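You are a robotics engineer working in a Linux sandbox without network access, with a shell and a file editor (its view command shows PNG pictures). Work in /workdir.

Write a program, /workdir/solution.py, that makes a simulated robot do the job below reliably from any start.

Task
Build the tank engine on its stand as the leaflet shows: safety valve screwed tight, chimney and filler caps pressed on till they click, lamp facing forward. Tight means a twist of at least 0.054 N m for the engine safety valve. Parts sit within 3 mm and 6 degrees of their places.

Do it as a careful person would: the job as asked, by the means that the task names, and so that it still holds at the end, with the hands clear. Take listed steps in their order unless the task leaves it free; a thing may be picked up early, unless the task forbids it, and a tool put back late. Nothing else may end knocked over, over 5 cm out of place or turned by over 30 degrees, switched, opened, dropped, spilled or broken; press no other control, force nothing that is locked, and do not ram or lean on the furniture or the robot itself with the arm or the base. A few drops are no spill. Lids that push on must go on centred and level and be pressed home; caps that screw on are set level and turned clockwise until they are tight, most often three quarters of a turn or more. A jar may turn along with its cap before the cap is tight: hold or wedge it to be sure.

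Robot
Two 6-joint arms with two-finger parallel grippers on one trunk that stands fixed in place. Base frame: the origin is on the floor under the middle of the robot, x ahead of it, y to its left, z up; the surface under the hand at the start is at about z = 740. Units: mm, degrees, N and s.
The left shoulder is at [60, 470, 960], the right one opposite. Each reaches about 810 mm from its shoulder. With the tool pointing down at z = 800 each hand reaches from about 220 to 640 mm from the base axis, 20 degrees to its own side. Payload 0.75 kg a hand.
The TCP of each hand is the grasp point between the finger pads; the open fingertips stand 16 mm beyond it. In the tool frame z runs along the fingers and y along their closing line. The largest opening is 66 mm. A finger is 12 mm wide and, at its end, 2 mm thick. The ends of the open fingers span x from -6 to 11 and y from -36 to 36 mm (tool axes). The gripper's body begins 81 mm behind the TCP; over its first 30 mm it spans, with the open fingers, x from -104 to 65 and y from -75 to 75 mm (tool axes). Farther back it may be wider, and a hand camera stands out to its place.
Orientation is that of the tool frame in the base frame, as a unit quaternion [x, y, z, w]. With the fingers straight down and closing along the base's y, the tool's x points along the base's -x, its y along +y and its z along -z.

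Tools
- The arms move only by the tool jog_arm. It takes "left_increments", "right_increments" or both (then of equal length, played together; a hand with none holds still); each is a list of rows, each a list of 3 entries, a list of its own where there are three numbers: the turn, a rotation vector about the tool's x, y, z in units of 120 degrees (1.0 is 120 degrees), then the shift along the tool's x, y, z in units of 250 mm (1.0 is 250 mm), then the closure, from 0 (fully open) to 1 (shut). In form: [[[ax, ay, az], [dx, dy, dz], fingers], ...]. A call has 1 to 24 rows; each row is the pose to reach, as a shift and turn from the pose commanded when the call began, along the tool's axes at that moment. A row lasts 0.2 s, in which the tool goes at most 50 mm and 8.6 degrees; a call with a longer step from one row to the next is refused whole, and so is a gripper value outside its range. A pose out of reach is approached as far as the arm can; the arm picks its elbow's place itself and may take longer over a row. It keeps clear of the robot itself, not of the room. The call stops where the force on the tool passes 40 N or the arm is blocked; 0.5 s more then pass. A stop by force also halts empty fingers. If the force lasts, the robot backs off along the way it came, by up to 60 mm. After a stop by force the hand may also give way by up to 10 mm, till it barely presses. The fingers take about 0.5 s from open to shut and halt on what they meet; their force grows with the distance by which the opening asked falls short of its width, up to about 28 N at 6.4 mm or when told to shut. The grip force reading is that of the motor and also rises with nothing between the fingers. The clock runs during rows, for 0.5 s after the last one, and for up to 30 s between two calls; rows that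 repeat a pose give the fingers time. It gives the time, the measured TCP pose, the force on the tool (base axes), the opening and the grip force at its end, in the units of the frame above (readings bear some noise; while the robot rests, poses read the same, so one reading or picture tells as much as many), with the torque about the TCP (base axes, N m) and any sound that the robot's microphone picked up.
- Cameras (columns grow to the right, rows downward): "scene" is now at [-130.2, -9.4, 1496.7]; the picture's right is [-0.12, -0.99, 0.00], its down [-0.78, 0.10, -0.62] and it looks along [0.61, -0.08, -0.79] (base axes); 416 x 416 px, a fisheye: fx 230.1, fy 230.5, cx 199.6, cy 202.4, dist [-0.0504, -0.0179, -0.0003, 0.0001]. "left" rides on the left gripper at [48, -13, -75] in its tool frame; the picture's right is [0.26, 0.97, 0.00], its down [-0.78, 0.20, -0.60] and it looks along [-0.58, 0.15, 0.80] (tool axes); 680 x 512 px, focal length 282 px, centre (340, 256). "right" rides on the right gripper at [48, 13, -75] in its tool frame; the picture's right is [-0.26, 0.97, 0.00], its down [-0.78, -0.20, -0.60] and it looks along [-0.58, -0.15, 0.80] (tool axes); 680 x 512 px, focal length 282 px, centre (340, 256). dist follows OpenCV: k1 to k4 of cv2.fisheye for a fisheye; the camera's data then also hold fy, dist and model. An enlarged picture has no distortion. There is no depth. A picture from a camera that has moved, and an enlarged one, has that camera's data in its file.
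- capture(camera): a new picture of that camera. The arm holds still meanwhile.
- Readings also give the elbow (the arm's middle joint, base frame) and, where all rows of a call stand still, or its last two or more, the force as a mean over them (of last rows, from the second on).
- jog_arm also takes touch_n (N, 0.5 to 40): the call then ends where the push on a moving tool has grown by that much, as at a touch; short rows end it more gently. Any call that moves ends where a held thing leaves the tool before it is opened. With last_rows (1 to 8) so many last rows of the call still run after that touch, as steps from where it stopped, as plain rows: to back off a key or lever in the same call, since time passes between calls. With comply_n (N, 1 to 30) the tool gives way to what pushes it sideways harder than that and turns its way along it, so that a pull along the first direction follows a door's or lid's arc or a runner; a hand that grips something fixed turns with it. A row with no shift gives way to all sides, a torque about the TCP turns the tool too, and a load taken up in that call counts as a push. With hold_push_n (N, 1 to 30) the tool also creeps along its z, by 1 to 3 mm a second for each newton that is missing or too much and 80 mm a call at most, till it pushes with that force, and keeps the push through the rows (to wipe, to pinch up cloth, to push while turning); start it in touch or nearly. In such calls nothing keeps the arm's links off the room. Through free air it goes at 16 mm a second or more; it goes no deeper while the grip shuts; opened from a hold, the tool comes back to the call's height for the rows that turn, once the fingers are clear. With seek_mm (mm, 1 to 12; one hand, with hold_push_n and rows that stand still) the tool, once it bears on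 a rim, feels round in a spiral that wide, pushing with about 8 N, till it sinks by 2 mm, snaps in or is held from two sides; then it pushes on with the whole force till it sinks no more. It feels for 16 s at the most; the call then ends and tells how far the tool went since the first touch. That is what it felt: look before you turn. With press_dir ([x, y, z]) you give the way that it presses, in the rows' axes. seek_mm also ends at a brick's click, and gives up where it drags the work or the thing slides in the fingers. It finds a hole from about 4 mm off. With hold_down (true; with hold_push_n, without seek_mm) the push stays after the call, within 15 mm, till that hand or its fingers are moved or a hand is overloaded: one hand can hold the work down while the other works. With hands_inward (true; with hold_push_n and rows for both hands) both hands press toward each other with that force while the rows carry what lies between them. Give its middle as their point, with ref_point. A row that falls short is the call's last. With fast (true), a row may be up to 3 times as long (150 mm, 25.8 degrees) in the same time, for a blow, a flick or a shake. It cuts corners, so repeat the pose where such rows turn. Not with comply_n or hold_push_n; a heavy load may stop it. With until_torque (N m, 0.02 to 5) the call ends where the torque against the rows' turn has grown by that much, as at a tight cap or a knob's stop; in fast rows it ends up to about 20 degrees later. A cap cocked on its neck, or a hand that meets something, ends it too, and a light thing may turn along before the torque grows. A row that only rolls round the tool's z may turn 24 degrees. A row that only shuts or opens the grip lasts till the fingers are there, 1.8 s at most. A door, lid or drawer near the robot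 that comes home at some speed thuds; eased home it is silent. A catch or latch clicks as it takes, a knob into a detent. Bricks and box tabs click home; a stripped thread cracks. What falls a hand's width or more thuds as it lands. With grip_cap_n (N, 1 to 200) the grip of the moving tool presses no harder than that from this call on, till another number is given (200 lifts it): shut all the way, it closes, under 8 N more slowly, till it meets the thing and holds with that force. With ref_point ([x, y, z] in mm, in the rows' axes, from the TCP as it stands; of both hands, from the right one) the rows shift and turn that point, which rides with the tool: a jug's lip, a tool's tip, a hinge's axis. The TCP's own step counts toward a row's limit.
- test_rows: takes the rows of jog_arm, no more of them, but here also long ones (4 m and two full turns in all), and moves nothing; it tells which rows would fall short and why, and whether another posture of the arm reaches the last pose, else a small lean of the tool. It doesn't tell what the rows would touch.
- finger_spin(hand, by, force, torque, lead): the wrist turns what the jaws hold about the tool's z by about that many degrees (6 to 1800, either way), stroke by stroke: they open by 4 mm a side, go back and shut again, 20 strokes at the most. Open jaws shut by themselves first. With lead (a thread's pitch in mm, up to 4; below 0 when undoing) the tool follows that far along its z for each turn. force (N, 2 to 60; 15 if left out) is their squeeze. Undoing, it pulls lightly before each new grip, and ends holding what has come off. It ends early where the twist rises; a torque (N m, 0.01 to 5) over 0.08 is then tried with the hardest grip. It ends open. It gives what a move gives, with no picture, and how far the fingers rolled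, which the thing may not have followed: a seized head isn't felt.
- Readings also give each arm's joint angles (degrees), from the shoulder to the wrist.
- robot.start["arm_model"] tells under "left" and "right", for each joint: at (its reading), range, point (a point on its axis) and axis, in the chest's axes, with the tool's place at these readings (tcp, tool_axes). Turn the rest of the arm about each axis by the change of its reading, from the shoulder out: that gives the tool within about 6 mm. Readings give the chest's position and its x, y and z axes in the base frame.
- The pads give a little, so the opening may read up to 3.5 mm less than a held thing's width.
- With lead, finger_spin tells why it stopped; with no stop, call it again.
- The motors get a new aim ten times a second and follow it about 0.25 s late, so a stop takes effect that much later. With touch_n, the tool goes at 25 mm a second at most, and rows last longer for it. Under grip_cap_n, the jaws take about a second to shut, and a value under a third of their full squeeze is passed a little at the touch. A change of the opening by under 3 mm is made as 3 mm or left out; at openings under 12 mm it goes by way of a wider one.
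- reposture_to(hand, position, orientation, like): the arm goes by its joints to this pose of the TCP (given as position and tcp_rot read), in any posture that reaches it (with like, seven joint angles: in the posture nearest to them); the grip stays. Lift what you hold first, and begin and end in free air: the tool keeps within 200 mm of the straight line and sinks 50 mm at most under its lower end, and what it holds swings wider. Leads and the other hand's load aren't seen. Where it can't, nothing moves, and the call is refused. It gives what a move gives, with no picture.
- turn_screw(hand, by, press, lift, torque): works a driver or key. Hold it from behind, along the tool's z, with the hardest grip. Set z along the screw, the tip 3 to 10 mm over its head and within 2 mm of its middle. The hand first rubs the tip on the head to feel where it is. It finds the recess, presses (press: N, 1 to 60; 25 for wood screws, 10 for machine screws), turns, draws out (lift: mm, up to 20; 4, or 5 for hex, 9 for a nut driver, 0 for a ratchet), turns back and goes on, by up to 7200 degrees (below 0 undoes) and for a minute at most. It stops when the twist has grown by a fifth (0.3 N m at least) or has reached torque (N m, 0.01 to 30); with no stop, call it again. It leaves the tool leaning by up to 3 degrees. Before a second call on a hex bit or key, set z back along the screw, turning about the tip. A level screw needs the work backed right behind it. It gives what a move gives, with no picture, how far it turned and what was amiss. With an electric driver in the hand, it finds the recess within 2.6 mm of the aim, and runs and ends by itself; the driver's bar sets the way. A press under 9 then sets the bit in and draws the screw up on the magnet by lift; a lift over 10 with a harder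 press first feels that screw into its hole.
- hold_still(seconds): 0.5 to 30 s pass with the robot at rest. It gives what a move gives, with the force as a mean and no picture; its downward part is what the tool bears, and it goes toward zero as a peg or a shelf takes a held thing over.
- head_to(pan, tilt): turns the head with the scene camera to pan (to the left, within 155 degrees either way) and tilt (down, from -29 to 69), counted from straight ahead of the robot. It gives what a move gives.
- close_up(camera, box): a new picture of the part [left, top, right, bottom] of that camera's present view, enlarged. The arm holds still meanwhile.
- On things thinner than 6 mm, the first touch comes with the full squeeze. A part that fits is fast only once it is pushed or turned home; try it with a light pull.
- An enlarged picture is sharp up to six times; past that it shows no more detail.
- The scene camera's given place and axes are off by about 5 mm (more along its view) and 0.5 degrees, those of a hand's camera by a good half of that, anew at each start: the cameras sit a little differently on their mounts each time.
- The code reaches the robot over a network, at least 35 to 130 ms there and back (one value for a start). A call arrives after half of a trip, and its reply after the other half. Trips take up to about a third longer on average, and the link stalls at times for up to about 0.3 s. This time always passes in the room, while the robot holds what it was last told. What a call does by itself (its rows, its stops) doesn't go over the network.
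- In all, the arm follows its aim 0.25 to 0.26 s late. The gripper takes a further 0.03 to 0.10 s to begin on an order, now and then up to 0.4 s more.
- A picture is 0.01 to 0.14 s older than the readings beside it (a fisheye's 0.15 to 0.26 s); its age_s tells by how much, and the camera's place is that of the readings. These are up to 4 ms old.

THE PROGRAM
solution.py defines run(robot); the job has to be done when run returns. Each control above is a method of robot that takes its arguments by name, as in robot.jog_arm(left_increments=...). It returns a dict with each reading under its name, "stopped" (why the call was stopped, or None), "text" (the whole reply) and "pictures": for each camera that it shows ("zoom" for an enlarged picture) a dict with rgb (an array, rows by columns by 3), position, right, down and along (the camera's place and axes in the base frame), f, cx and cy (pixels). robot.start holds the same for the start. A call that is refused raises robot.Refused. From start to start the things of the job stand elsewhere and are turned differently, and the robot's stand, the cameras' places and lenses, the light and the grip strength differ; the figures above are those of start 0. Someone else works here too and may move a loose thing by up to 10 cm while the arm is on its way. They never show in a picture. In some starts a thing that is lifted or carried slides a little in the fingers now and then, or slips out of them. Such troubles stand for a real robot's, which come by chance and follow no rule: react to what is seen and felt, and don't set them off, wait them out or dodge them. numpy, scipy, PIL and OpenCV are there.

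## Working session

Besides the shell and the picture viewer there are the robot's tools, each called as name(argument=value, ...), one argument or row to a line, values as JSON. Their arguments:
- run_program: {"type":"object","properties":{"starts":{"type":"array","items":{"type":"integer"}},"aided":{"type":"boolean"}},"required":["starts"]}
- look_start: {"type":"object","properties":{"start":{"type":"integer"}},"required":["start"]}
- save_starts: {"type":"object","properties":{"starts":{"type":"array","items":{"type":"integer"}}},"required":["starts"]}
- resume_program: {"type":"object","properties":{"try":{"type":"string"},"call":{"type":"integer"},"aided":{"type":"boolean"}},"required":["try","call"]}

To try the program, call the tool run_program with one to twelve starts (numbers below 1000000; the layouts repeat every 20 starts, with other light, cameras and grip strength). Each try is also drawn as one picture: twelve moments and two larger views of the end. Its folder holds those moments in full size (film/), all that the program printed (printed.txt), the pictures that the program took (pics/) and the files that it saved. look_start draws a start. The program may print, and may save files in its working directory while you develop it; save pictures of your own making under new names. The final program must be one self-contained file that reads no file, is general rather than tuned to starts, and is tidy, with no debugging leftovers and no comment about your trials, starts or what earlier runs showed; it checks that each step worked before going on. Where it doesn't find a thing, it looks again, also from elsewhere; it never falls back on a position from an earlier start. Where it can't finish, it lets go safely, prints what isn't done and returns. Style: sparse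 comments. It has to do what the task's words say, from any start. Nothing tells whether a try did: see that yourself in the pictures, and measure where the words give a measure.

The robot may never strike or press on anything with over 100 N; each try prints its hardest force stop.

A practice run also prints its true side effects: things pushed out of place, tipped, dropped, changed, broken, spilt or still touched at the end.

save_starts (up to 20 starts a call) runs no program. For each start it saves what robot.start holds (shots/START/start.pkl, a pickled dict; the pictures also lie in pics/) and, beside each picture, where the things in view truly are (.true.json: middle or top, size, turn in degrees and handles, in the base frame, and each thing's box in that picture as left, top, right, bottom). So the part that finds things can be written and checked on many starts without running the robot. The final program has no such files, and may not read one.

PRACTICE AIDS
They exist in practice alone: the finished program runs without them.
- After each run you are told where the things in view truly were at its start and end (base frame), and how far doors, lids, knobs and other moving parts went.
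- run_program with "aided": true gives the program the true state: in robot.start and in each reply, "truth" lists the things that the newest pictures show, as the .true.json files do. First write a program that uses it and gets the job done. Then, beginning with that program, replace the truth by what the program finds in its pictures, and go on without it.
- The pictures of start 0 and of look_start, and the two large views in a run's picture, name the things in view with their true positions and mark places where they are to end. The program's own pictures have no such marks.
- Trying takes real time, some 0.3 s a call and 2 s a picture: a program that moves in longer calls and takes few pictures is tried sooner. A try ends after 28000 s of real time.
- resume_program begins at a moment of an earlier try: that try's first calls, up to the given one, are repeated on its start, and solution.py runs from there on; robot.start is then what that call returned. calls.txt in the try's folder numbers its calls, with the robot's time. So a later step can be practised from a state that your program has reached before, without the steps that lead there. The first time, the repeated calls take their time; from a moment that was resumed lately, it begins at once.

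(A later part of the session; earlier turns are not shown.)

```bash
cd /workdir; ls; wc -l src/*.py; grep -n ">>>\|BUG\|NOT SEATED\| ! " runs/029_start*/trace.txt | cut -c1-230
```

```text
dev
pics
runs
shots
solution.py
src
src_024
start0
v
   144 src/a_base.py
   153 src/b_shape.py
   199 src/c_models.py
   306 src/d_vision.py
   327 src/e_search.py
   269 src/f_arm.py
   378 src/g_scene.py
   288 src/h_plan.py
   415 src/i_build.py
  2479 total
runs/029_start0/trace.txt:96:117 171s >>> lamp: there is no way to bring the lamp to its place
runs/029_start0/trace.txt:100:120 179s >>> lamp: there is no way to bring the lamp to its place
runs/029_start0/trace.txt:105:123 186s >>> lamp: there is no way to bring the lamp to its place
runs/029_start0/trace.txt:316:336 519s >>> lamp: there is no way to bring the lamp to its place
runs/029_start0/trace.txt:320:339 524s >>> lamp: there is no way to bring the lamp to its place
runs/029_start0/trace.txt:324:342 529s >>> lamp: there is no way to bring the lamp to its place
runs/029_start0/trace.txt:328:345 533s >>> lamp: there is no way to bring the lamp to its place
runs/029_start0/trace.txt:332:348 538s >>> lamp: there is no way to bring the lamp to its place
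runs/029_start0/trace.txt:336:351 544s >>> lamp: there is no way to bring the lamp to its place
runs/029_start0/trace.txt:340:354 549s >>> lamp: there is no way to bring the lamp to its place
runs/029_start0/trace.txt:386:399 618s    ! jog_arm ['stopped in row 8 (left hand): the force on the tool passed its limit at 40 N (the readings are from after the stop); the commanded pose is now the measured one']
runs/029_start0/trace.txt:387:399 618s >>> boiler: the left arm stopped: stopped in row 8 (left hand): the force on the tool passed its limit at 40 N (the readings are from after the stop); the commanded pose is now the measured o
runs/029_start0/trace.txt:389:402 625s    ! jog_arm ['stopped in row 9 (left hand): the force on the tool passed its limit at 40 N (the readings are from after the stop); the commanded pose is now the measured one']
runs/029_start0/trace.txt:390:402 625s >>> boiler: the left arm stopped: stopped in row 9 (left hand): the force on the tool passed its limit at 40 N (the readings are from after the stop); the commanded pose is now the measured o
runs/029_start0/trace.txt:781:839 1348s    ! jog_arm ['heard: snap']
runs/029_start0/trace.txt:822:891 1432s    ! jog_arm ['heard: snap']
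runs/029_start0/trace.txt:850:922 1475s    ! jog_arm ['heard: snap']
runs/029_start1/trace.txt:110:130 216s    ! jog_arm ['stopped in row 3 (right hand): the force on the tool passed its limit at 40 N (the readings are from after the stop); the commanded pose is now the measured one']
runs/029_start1/trace.txt:111:130 216s >>> safety valve: the right arm stopped: stopped in row 3 (right hand): the force on the tool passed its limit at 40 N (the readings are from after the stop); the commanded pose is now the me
runs/029_start1/trace.txt:113:133 222s    ! jog_arm ['stopped in row 5 (right hand): the arm was blocked; the commanded pose is now the measured one']
runs/029_start1/trace.txt:114:133 222s >>> safety valve: the right arm stopped: stopped in row 5 (right hand): the arm was blocked; the commanded pose is now the measured one
runs/029_start1/trace.txt:116:136 228s    ! jog_arm ['stopped in row 8 (right hand): the force on the tool passed its limit at 40 N (the readings are from after the stop); the commanded pose is now the measured one']
runs/029_start1/trace.txt:117:136 228s >>> safety valve: the right arm stopped: stopped in row 8 (right hand): the force on the tool passed its limit at 40 N (the readings are from after the stop); the commanded pose is now the me
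runs/029_start1/trace.txt:151:172 279s >>> rear wheelset: there is no way to bring the rear wheelset to its place
runs/029_start1/trace.txt:153:175 282s BUG ^^^^^^^^^^^^^^^^^^^^^^^^^^^^^^^^^^^^^^^^^^^^^^^
runs/029_start11/trace.txt:380:406 557s    ! jog_arm ['stopped in row 1 (right hand): the force on the tool passed its limit at 40 N (the readings are from after the stop); the commanded pose is now the measured one']
runs/029_start11/trace.txt:381:406 557s >>> safety valve: the right arm stopped: stopped in row 1 (right hand): the force on the tool passed its limit at 40 N (the readings are from after the stop); the commanded pose is now the m
runs/029_start11/trace.txt:857:962 1621s    ! jog_arm ['heard: snap']
runs/029_start11/trace.txt:895:1003 1687s    ! jog_arm ['heard: snap']
runs/029_start11/trace.txt:921:1034 1732s    ! jog_arm ['heard: snap']
runs/029_start13/trace.txt:114:142 228s >>> left filler cap: the right arm stopped: out of reach
runs/029_start13/trace.txt:116:145 241s >>> left filler cap: the right arm stopped: out of reach
runs/029_start13/trace.txt:118:148 255s >>> left filler cap: the right arm stopped: out of reach
runs/029_start13/trace.txt:137:171 311s >>> right filler cap: the right arm stopped: out of reach
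runs/029_start13/trace.txt:139:174 321s >>> right filler cap: the right arm stopped: out of reach
runs/029_start13/trace.txt:141:177 332s >>> right filler cap: the right arm stopped: out of reach
runs/029_start13/trace.txt:242:289 516s >>> chassis: the chassis didn't go down
runs/029_start13/trace.txt:376:430 712s NOT SEATED lamp m 0.81 [0.6, -0.0, 0.3] [0.1, -0.2, 4.2] hd 94 views 2 truth-me [9.7, -2.4, -1.3] t0 y-86.0 cpu 123 wall 977
runs/029_start13/trace.txt:892:999 1779s    ! jog_arm ['heard: snap']
runs/029_start13/trace.txt:898:1003 1783s >>> left filler cap: there is no way to bring the left filler cap to its place
runs/029_start13/trace.txt:902:1006 1793s >>> left filler cap: there is no way to bring the left filler cap to its place
runs/029_start13/trace.txt:907:1010 1809s >>> left filler cap: there is no way to bring the left filler cap to its place
runs/029_start13/trace.txt:913:1014 1825s >>> left filler cap: there is no way to bring the left filler cap to its place
runs/029_start13/trace.txt:919:1018 1842s >>> left filler cap: there is no way to bring the left filler cap to its place
runs/029_start13/trace.txt:924:1022 1858s >>> left filler cap: there is no way to bring the left filler cap to its place
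runs/029_start13/trace.txt:929:1026 1876s >>> left filler cap: there is no way to bring the left filler cap to its place
runs/029_start13/trace.txt:963:1062 1934s    ! jog_arm ['heard: snap']
runs/029_start14/trace.txt:193:214 307s    ! jog_arm ['stopped in row 5 (right hand): the held thing left the tool; the commanded pose is now the measured one']
runs/029_start14/trace.txt:194:214 307s >>> chassis: the right arm stopped: stopped in row 5 (right hand): the held thing left the tool; the commanded pose is now the measured one
runs/029_start14/trace.txt:359:374 539s >>> smokebox: there is no way to bring the smokebox to its place
runs/029_start14/trace.txt:368:385 558s >>> smokebox: there is no way to bring the smokebox to its place
runs/029_start14/trace.txt:375:392 571s >>> smokebox: there is no way to bring the smokebox to its place
runs/029_start14/trace.txt:380:396 579s >>> smokebox: there is no way to bring the smokebox to its place
runs/029_start14/trace.txt:388:404 596s >>> smokebox: there is no way to bring the smokebox to its place
runs/029_start14/trace.txt:396:412 613s >>> smokebox: there is no way to bring the smokebox to its place
runs/029_start14/trace.txt:400:415 617s >>> smokebox: there is no way to bring the smokebox to its place
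runs/029_start14/trace.txt:415:428 641s    ! jog_arm ['stopped in row 4 (left hand): the arm was blocked; the commanded pose is now the measured one']
runs/029_start14/trace.txt:416:428 641s >>> boiler: the left arm stopped: stopped in row 4 (left hand): the arm was blocked; the commanded pose is now the measured one
runs/029_start14/trace.txt:418:431 646s    ! jog_arm ['stopped in row 5 (left hand): the arm was blocked; the commanded pose is now the measured one']
runs/029_start14/trace.txt:419:431 646s >>> boiler: the left arm stopped: stopped in row 5 (left hand): the arm was blocked; the commanded pose is now the measured one
runs/029_start14/trace.txt:655:680 1098s NOT SEATED steam dome m 0.79 [1.3, 1.4, 0.7] [4.7, -3.7, -0.2] hd -106 views 2 truth-me [-7.9, 1.6, -0.0] t0 y155.0 cpu 97 wall 1670
runs/029_start14/trace.txt:719:749 1176s >>> bunker: the bunker didn't go down
runs/029_start14/trace.txt:854:891 1362s    ! jog_arm ['heard: snap']
runs/029_start14/trace.txt:896:935 1436s    ! jog_arm ['heard: snap']
runs/029_start17/trace.txt:67:87 130s >>> left filler cap: the right arm stopped: out of reach
runs/029_start17/trace.txt:69:90 141s >>> left filler cap: the right arm stopped: out of reach
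runs/029_start17/trace.txt:71:93 152s >>> left filler cap: the right arm stopped: out of reach
runs/029_start17/trace.txt:89:116 188s >>> right filler cap: the fingers missed the cap
runs/029_start17/trace.txt:343:376 570s >>> lamp: the lamp didn't go down
runs/029_start17/trace.txt:358:396 595s NOT SEATED lamp m 0.79 [2.1, -0.5, 1.6] [0.1, 0.4, 0.9] hd 90 views 2 truth-me [-6.6, -4.7, -0.5] t0 y-90.0 cpu 91 wall 859
runs/029_start17/trace.txt:441:484 719s >>> boiler: the boiler isn't where it was
runs/029_start17/trace.txt:489:525 796s    ! jog_arm ['stopped in row 5 (left hand): the arm was blocked; the commanded pose is now the measured one']
runs/029_start17/trace.txt:490:525 796s >>> boiler: the left arm stopped: stopped in row 5 (left hand): the arm was blocked; the commanded pose is now the measured one
runs/029_start17/trace.txt:492:528 803s    ! jog_arm ['stopped in row 9 (left hand): the force on the tool passed its limit at 40 N (the readings are from after the stop); the commanded pose is now the measured one']
runs/029_start17/trace.txt:493:528 803s >>> boiler: the left arm stopped: stopped in row 9 (left hand): the force on the tool passed its limit at 40 N (the readings are from after the stop); the commanded pose is now the measured 
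runs/029_start17/trace.txt:520:557 842s    ! jog_arm ['stopped in row 4 (left hand): the held thing left the tool; the commanded pose is now the measured one']
runs/029_start17/trace.txt:521:557 842s >>> boiler: the left arm stopped: stopped in row 4 (left hand): the held thing left the tool; the commanded pose is now the measured one
runs/029_start17/trace.txt:573:605 920s >>> safety valve: there is no way to bring the safety valve to its place
runs/029_start17/trace.txt:577:608 922s >>> safety valve: there is no way to bring the safety valve to its place
runs/029_start17/trace.txt:582:612 931s >>> safety valve: there is no way to bring the safety valve to its place
runs/029_start17/trace.txt:587:616 940s >>> safety valve: there is no way to bring the safety valve to its place
runs/029_start17/trace.txt:592:620 950s >>> safety valve: there is no way to bring the safety valve to its place
runs/029_start17/trace.txt:597:624 960s >>> safety valve: there is no way to bring the safety valve to its place
runs/029_start17/trace.txt:602:629 972s >>> safety valve: there is no way to bring the safety valve to its place
runs/029_start17/trace.txt:830:891 1337s    ! jog_arm ['heard: snap']
runs/029_start17/trace.txt:866:931 1409s    ! jog_arm ['heard: snap']
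runs/029_start17/trace.txt:890:960 1451s    ! jog_arm ['heard: snap']
runs/029_start2/trace.txt:141:163 213s >>> chassis: the chassis didn't go down
runs/029_start2/trace.txt:725:807 1376s >>> cab: the cab didn't go down
runs/029_start2/trace.txt:822:911 1530s    ! jog_arm ['heard: snap']
runs/029_start2/trace.txt:862:954 1606s    ! jog_arm ['heard: snap']
runs/029_start2/trace.txt:916:1014 1693s    ! jog_arm ['heard: snap']
runs/029_start3/trace.txt:186:197 283s    ! jog_arm ['stopped in row 4 (right hand): the arm was blocked; the commanded pose is now the measured one']
runs/029_start3/trace.txt:187:197 283s >>> chassis: the right arm stopped: stopped in row 4 (right hand): the arm was blocked; the commanded pose is now the measured one
runs/029_start3/trace.txt:189:200 287s    ! jog_arm ['stopped in row 5 (right hand): the force on the tool passed its limit at 40 N (the readings are from after the stop); the commanded pose is now the measured one']
runs/029_start3/trace.txt:190:200 287s >>> chassis: the right arm stopped: stopped in row 5 (right hand): the force on the tool passed its limit at 40 N (the readings are from after the stop); the commanded pose is now the measure
runs/029_start3/trace.txt:264:290 434s NOT SEATED toolbox m 0.80 [0.4, 0.4, 3.5] [22.0, 0.2, -0.1] hd -90 views 2 truth-me [-2.4, 2.1, -0.4] t21 y-90.0 cpu 36 wall 611
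runs/029_start3/trace.txt:445:470 683s >>> smokebox: the smokebox didn't go down
runs/029_start3/trace.txt:458:483 699s >>> smokebox: the smokebox didn't go down
runs/029_start3/trace.txt:486:511 731s >>> smokebox: the smokebox didn't go down
runs/029_start3/trace.txt:499:524 747s >>> smokebox: the smokebox didn't go down
runs/029_start3/trace.txt:567:593 839s >>> boiler: the boiler didn't go down
runs/029_start3/trace.txt:578:602 852s    ! jog_arm ['stopped in row 4 (left hand): the force on the tool passed its limit at 40 N (the readings are from after the stop); the commanded pose is now the measured one']
runs/029_start3/trace.txt:579:602 852s >>> boiler: the left arm stopped: stopped in row 4 (left hand): the force on the tool passed its limit at 40 N (the readings are from after the stop); the commanded pose is now the measured o
runs/029_start3/trace.txt:581:605 857s    ! jog_arm ['stopped in row 6 (left hand): the force on the tool passed its limit at 40 N (the readings are from after the stop); the commanded pose is now the measured one']
runs/029_start3/trace.txt:582:605 857s >>> boiler: the left arm stopped: stopped in row 6 (left hand): the force on the tool passed its limit at 40 N (the readings are from after the stop); the commanded pose is now the measured o
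runs/029_start3/trace.txt:584:608 862s    ! jog_arm ['stopped in row 9 (left hand): the force on the tool passed its limit at 40 N (the readings are from after the stop); the commanded pose is now the measured one']
runs/029_start3/trace.txt:585:608 862s >>> boiler: the left arm stopped: stopped in row 9 (left hand): the force on the tool passed its limit at 40 N (the readings are from after the stop); the commanded pose is now the measured o
runs/029_start3/trace.txt:592:615 875s >>> boiler: something is in the hand's way
runs/029_start3/trace.txt:594:616 878s    ! jog_arm ['stopped in row 9 (left hand): the force on the tool passed its limit at 40 N (the readings are from after the stop); the commanded pose is now the measured one']
runs/029_start3/trace.txt:595:616 878s >>> boiler: the left arm stopped: stopped in row 9 (left hand): the force on the tool passed its limit at 40 N (the readings are from after the stop); the commanded pose is now the measured o
runs/029_start3/trace.txt:597:619 884s    ! jog_arm ['stopped in row 11 (left hand): the force on the tool passed its limit at 40 N (the readings are from after the stop); the commanded pose is now the measured one']
runs/029_start3/trace.txt:598:619 884s >>> boiler: the left arm stopped: stopped in row 11 (left hand): the force on the tool passed its limit at 40 N (the readings are from after the stop); the commanded pose is now the measured 
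runs/029_start3/trace.txt:778:827 1222s    ! jog_arm ['heard: snap']
runs/029_start3/trace.txt:835:887 1343s >>> left filler cap: there is no way to bring the left filler cap to its place
runs/029_start3/trace.txt:883:944 1448s >>> left filler cap: there is no way to bring the left filler cap to its place
runs/029_start3/trace.txt:894:956 1487s >>> left filler cap: there is no way to bring the left filler cap to its place
runs/029_start3/trace.txt:913:976 1540s >>> left filler cap: there is no way to bring the left filler cap to its place
runs/029_start3/trace.txt:923:989 1575s >>> left filler cap: there is no way to bring the left filler cap to its place
runs/029_start3/trace.txt:930:996 1597s >>> left filler cap: there is no way to bring the left filler cap to its place
runs/029_start3/trace.txt:937:1004 1620s >>> left filler cap: there is no way to bring the left filler cap to its place
runs/029_start3/trace.txt:986:1060 1712s >>> chimney: the chimney didn't go down
runs/029_start3/trace.txt:1001:1075 1731s >>> chimney: the chimney didn't go down
runs/029_start3/trace.txt:1033:1110 1788s >>> chimney: the chimney didn't go down
runs/029_start3/trace.txt:1047:1124 1804s >>> chimney: the chimney didn't go down
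runs/029_start3/trace.txt:1075:1155 1855s >>> chimney: the chimney didn't go down
runs/029_start3/trace.txt:1090:1171 1875s >>> chimney: the chimney didn't go down
runs/029_start3/trace.txt:1123:1206 1930s >>> chimney: the chimney didn't go down
runs/029_start5/trace.txt:71:94 139s >>> left filler cap: the left arm stopped: out of reach
runs/029_start5/trace.txt:73:97 152s >>> left filler cap: the left arm stopped: out of reach
runs/029_start5/trace.txt:75:100 164s >>> left filler cap: the left arm stopped: out of reach
runs/029_start5/trace.txt:94:120 209s >>> right filler cap: the left arm stopped: out of reach
runs/029_start5/trace.txt:96:123 219s >>> right filler cap: the left arm stopped: out of reach
runs/029_start5/trace.txt:98:126 230s >>> right filler cap: the left arm stopped: out of reach
runs/029_start5/trace.txt:175:207 344s >>> chassis: the chassis didn't go down
runs/029_start5/trace.txt:351:381 585s >>> boiler: the left arm stopped: out of reach
runs/029_start5/trace.txt:353:384 590s >>> boiler: the left arm stopped: out of reach
runs/029_start5/trace.txt:355:387 595s >>> boiler: the left arm stopped: out of reach
runs/029_start5/trace.txt:357:390 600s >>> boiler: the left arm stopped: out of reach
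runs/029_start5/trace.txt:359:393 605s >>> boiler: the left arm stopped: out of reach
runs/029_start5/trace.txt:361:396 610s >>> boiler: the left arm stopped: out of reach
runs/029_start5/trace.txt:363:399 616s >>> boiler: the left arm stopped: out of reach
runs/029_start5/trace.txt:560:619 942s    ! jog_arm ['heard: snap']
runs/029_start5/trace.txt:566:623 946s >>> left filler cap: there is no way to bring the left filler cap to its place
runs/029_start5/trace.txt:570:626 957s >>> left filler cap: there is no way to bring the left filler cap to its place
runs/029_start5/trace.txt:575:630 974s >>> left filler cap: there is no way to bring the left filler cap to its place
runs/029_start5/trace.txt:580:634 990s >>> left filler cap: there is no way to bring the left filler cap to its place
runs/029_start5/trace.txt:586:638 1006s >>> left filler cap: there is no way to bring the left filler cap to its place
runs/029_start5/trace.txt:591:642 1023s >>> left filler cap: there is no way to bring the left filler cap to its place
runs/029_start5/trace.txt:597:646 1040s >>> left filler cap: there is no way to bring the left filler cap to its place
runs/029_start5/trace.txt:621:675 1107s >>> chimney: the left arm stopped: out of reach
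runs/029_start5/trace.txt:643:703 1144s    ! jog_arm ['heard: snap']
runs/029_start7/trace.txt:85:105 162s    ! jog_arm ['stopped in row 3 (left hand): the force on the tool passed its limit at 40 N (the readings are from after the stop); the commanded pose is now the measured one']
runs/029_start7/trace.txt:86:105 162s >>> smokebox: the left arm stopped: stopped in row 3 (left hand): the force on the tool passed its limit at 40 N (the readings are from after the stop); the commanded pose is now the measured 
runs/029_start7/trace.txt:88:108 167s    ! jog_arm ['stopped in row 4 (left hand): the force on the tool passed its limit at 40 N (the readings are from after the stop); the commanded pose is now the measured one']
runs/029_start7/trace.txt:89:108 167s >>> smokebox: the left arm stopped: stopped in row 4 (left hand): the force on the tool passed its limit at 40 N (the readings are from after the stop); the commanded pose is now the measured 
runs/029_start7/trace.txt:173:194 282s >>> chassis: the chassis didn't go down
runs/029_start7/trace.txt:185:204 294s >>> chassis: the chassis didn't go down
runs/029_start7/trace.txt:187:205 295s    ! jog_arm ['stopped in row 4 (left hand): the force on the tool passed its limit at 40 N (the readings are from after the stop); the commanded pose is now the measured one']
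runs/029_start7/trace.txt:188:205 295s >>> chassis: the left arm stopped: stopped in row 4 (left hand): the force on the tool passed its limit at 40 N (the readings are from after the stop); the commanded pose is now the measured 
runs/029_start7/trace.txt:190:208 300s    ! jog_arm ['stopped in row 5 (left hand): the force on the tool passed its limit at 40 N (the readings are from after the stop); the commanded pose is now the measured one']
runs/029_start7/trace.txt:191:208 300s >>> chassis: the left arm stopped: stopped in row 5 (left hand): the force on the tool passed its limit at 40 N (the readings are from after the stop); the commanded pose is now the measured 
runs/029_start7/trace.txt:193:211 304s    ! jog_arm ['stopped in row 7 (left hand): the force on the tool passed its limit at 40 N (the readings are from after the stop); the commanded pose is now the measured one']
runs/029_start7/trace.txt:194:211 304s >>> chassis: the left arm stopped: stopped in row 7 (left hand): the force on the tool passed its limit at 40 N (the readings are from after the stop); the commanded pose is now the measured 
runs/029_start7/trace.txt:196:214 308s    ! jog_arm ['stopped in row 5 (left hand): the force on the tool passed its limit at 40 N (the readings are from after the stop); the commanded pose is now the measured one']
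runs/029_start7/trace.txt:197:214 308s >>> chassis: the left arm stopped: stopped in row 5 (left hand): the force on the tool passed its limit at 40 N (the readings are from after the stop); the commanded pose is now the measured 
runs/029_start7/trace.txt:199:217 313s    ! jog_arm ['stopped in row 5 (left hand): the force on the tool passed its limit at 40 N (the readings are from after the stop); the commanded pose is now the measured one']
runs/029_start7/trace.txt:200:217 313s >>> chassis: the left arm stopped: stopped in row 5 (left hand): the force on the tool passed its limit at 40 N (the readings are from after the stop); the commanded pose is now the measured 
runs/029_start8/trace.txt:144:164 196s >>> chassis: the chassis didn't go down
runs/029_start8/trace.txt:223:247 307s >>> right tank: the right tank didn't go down
runs/029_start8/trace.txt:309:334 432s    ! jog_arm ['stopped in row 12 (right hand): the force on the tool passed its limit at 40 N (the readings are from after the stop); the commanded pose is now the measured one']
runs/029_start8/trace.txt:310:334 432s >>> smokebox: the right arm stopped: stopped in row 12 (right hand): the force on the tool passed its limit at 40 N (the readings are from after the stop); the commanded pose is now the measu
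runs/029_start8/trace.txt:726:796 1196s    ! jog_arm ['heard: snap']
runs/029_start8/trace.txt:766:840 1280s    ! jog_arm ['heard: snap']
runs/029_start8/trace.txt:797:874 1326s    ! jog_arm ['heard: snap']
runs/029_start9/trace.txt:88:111 163s >>> left filler cap: the right arm stopped: out of reach
runs/029_start9/trace.txt:90:114 173s >>> left filler cap: the right arm stopped: out of reach
runs/029_start9/trace.txt:92:117 183s >>> left filler cap: the right arm stopped: out of reach
runs/029_start9/trace.txt:111:138 223s >>> right filler cap: the right arm stopped: out of reach
runs/029_start9/trace.txt:113:141 231s >>> right filler cap: the right arm stopped: out of reach
runs/029_start9/trace.txt:115:144 239s >>> right filler cap: the right arm stopped: out of reach
runs/029_start9/trace.txt:220:249 387s >>> chassis: the chassis didn't go down
runs/029_start9/trace.txt:228:254 392s    ! jog_arm ['stopped in row 3 (right hand): the held thing left the tool; the commanded pose is now the measured one']
runs/029_start9/trace.txt:229:254 392s >>> chassis: the right arm stopped: stopped in row 3 (right hand): the held thing left the tool; the commanded pose is now the measured one
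runs/029_start9/trace.txt:260:284 436s >>> chassis: the chassis didn't go down
runs/029_start9/trace.txt:262:285 439s    ! jog_arm ['stopped in row 9 (right hand): the force on the tool passed its limit at 40 N (the readings are from after the stop); the commanded pose is now the measured one']
runs/029_start9/trace.txt:263:285 439s >>> chassis: the right arm stopped: stopped in row 9 (right hand): the force on the tool passed its limit at 40 N (the readings are from after the stop); the commanded pose is now the measure
runs/029_start9/trace.txt:265:288 444s    ! jog_arm ['stopped in row 8 (right hand): the force on the tool passed its limit at 40 N (the readings are from after the stop); the commanded pose is now the measured one']
runs/029_start9/trace.txt:266:288 444s >>> chassis: the right arm stopped: stopped in row 8 (right hand): the force on the tool passed its limit at 40 N (the readings are from after the stop); the commanded pose is now the measure
runs/029_start9/trace.txt:268:291 449s    ! jog_arm ['stopped in row 7 (right hand): the force on the tool passed its limit at 40 N (the readings are from after the stop); the commanded pose is now the measured one']
runs/029_start9/trace.txt:269:291 449s >>> chassis: the right arm stopped: stopped in row 7 (right hand): the force on the tool passed its limit at 40 N (the readings are from after the stop); the commanded pose is now the measure
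runs/029_start9/trace.txt:271:294 454s    ! jog_arm ['stopped in row 11 (right hand): the force on the tool passed its limit at 40 N (the readings are from after the stop); the commanded pose is now the measured one']
runs/029_start9/trace.txt:272:294 454s >>> chassis: the right arm stopped: stopped in row 11 (right hand): the force on the tool passed its limit at 40 N (the readings are from after the stop); the commanded pose is now the measur
runs/029_start9/trace.txt:273:297 460s    ! jog_arm ['stopped in row 11 (right hand): the force on the tool passed its limit at 40 N (the readings are from after the stop); the commanded pose is now the measured one']
runs/029_start9/trace.txt:274:300 465s    ! jog_arm ['stopped in row 6 (right hand): the force on the tool passed its limit at 40 N (the readings are from after the stop); the commanded pose is now the measured one']
```

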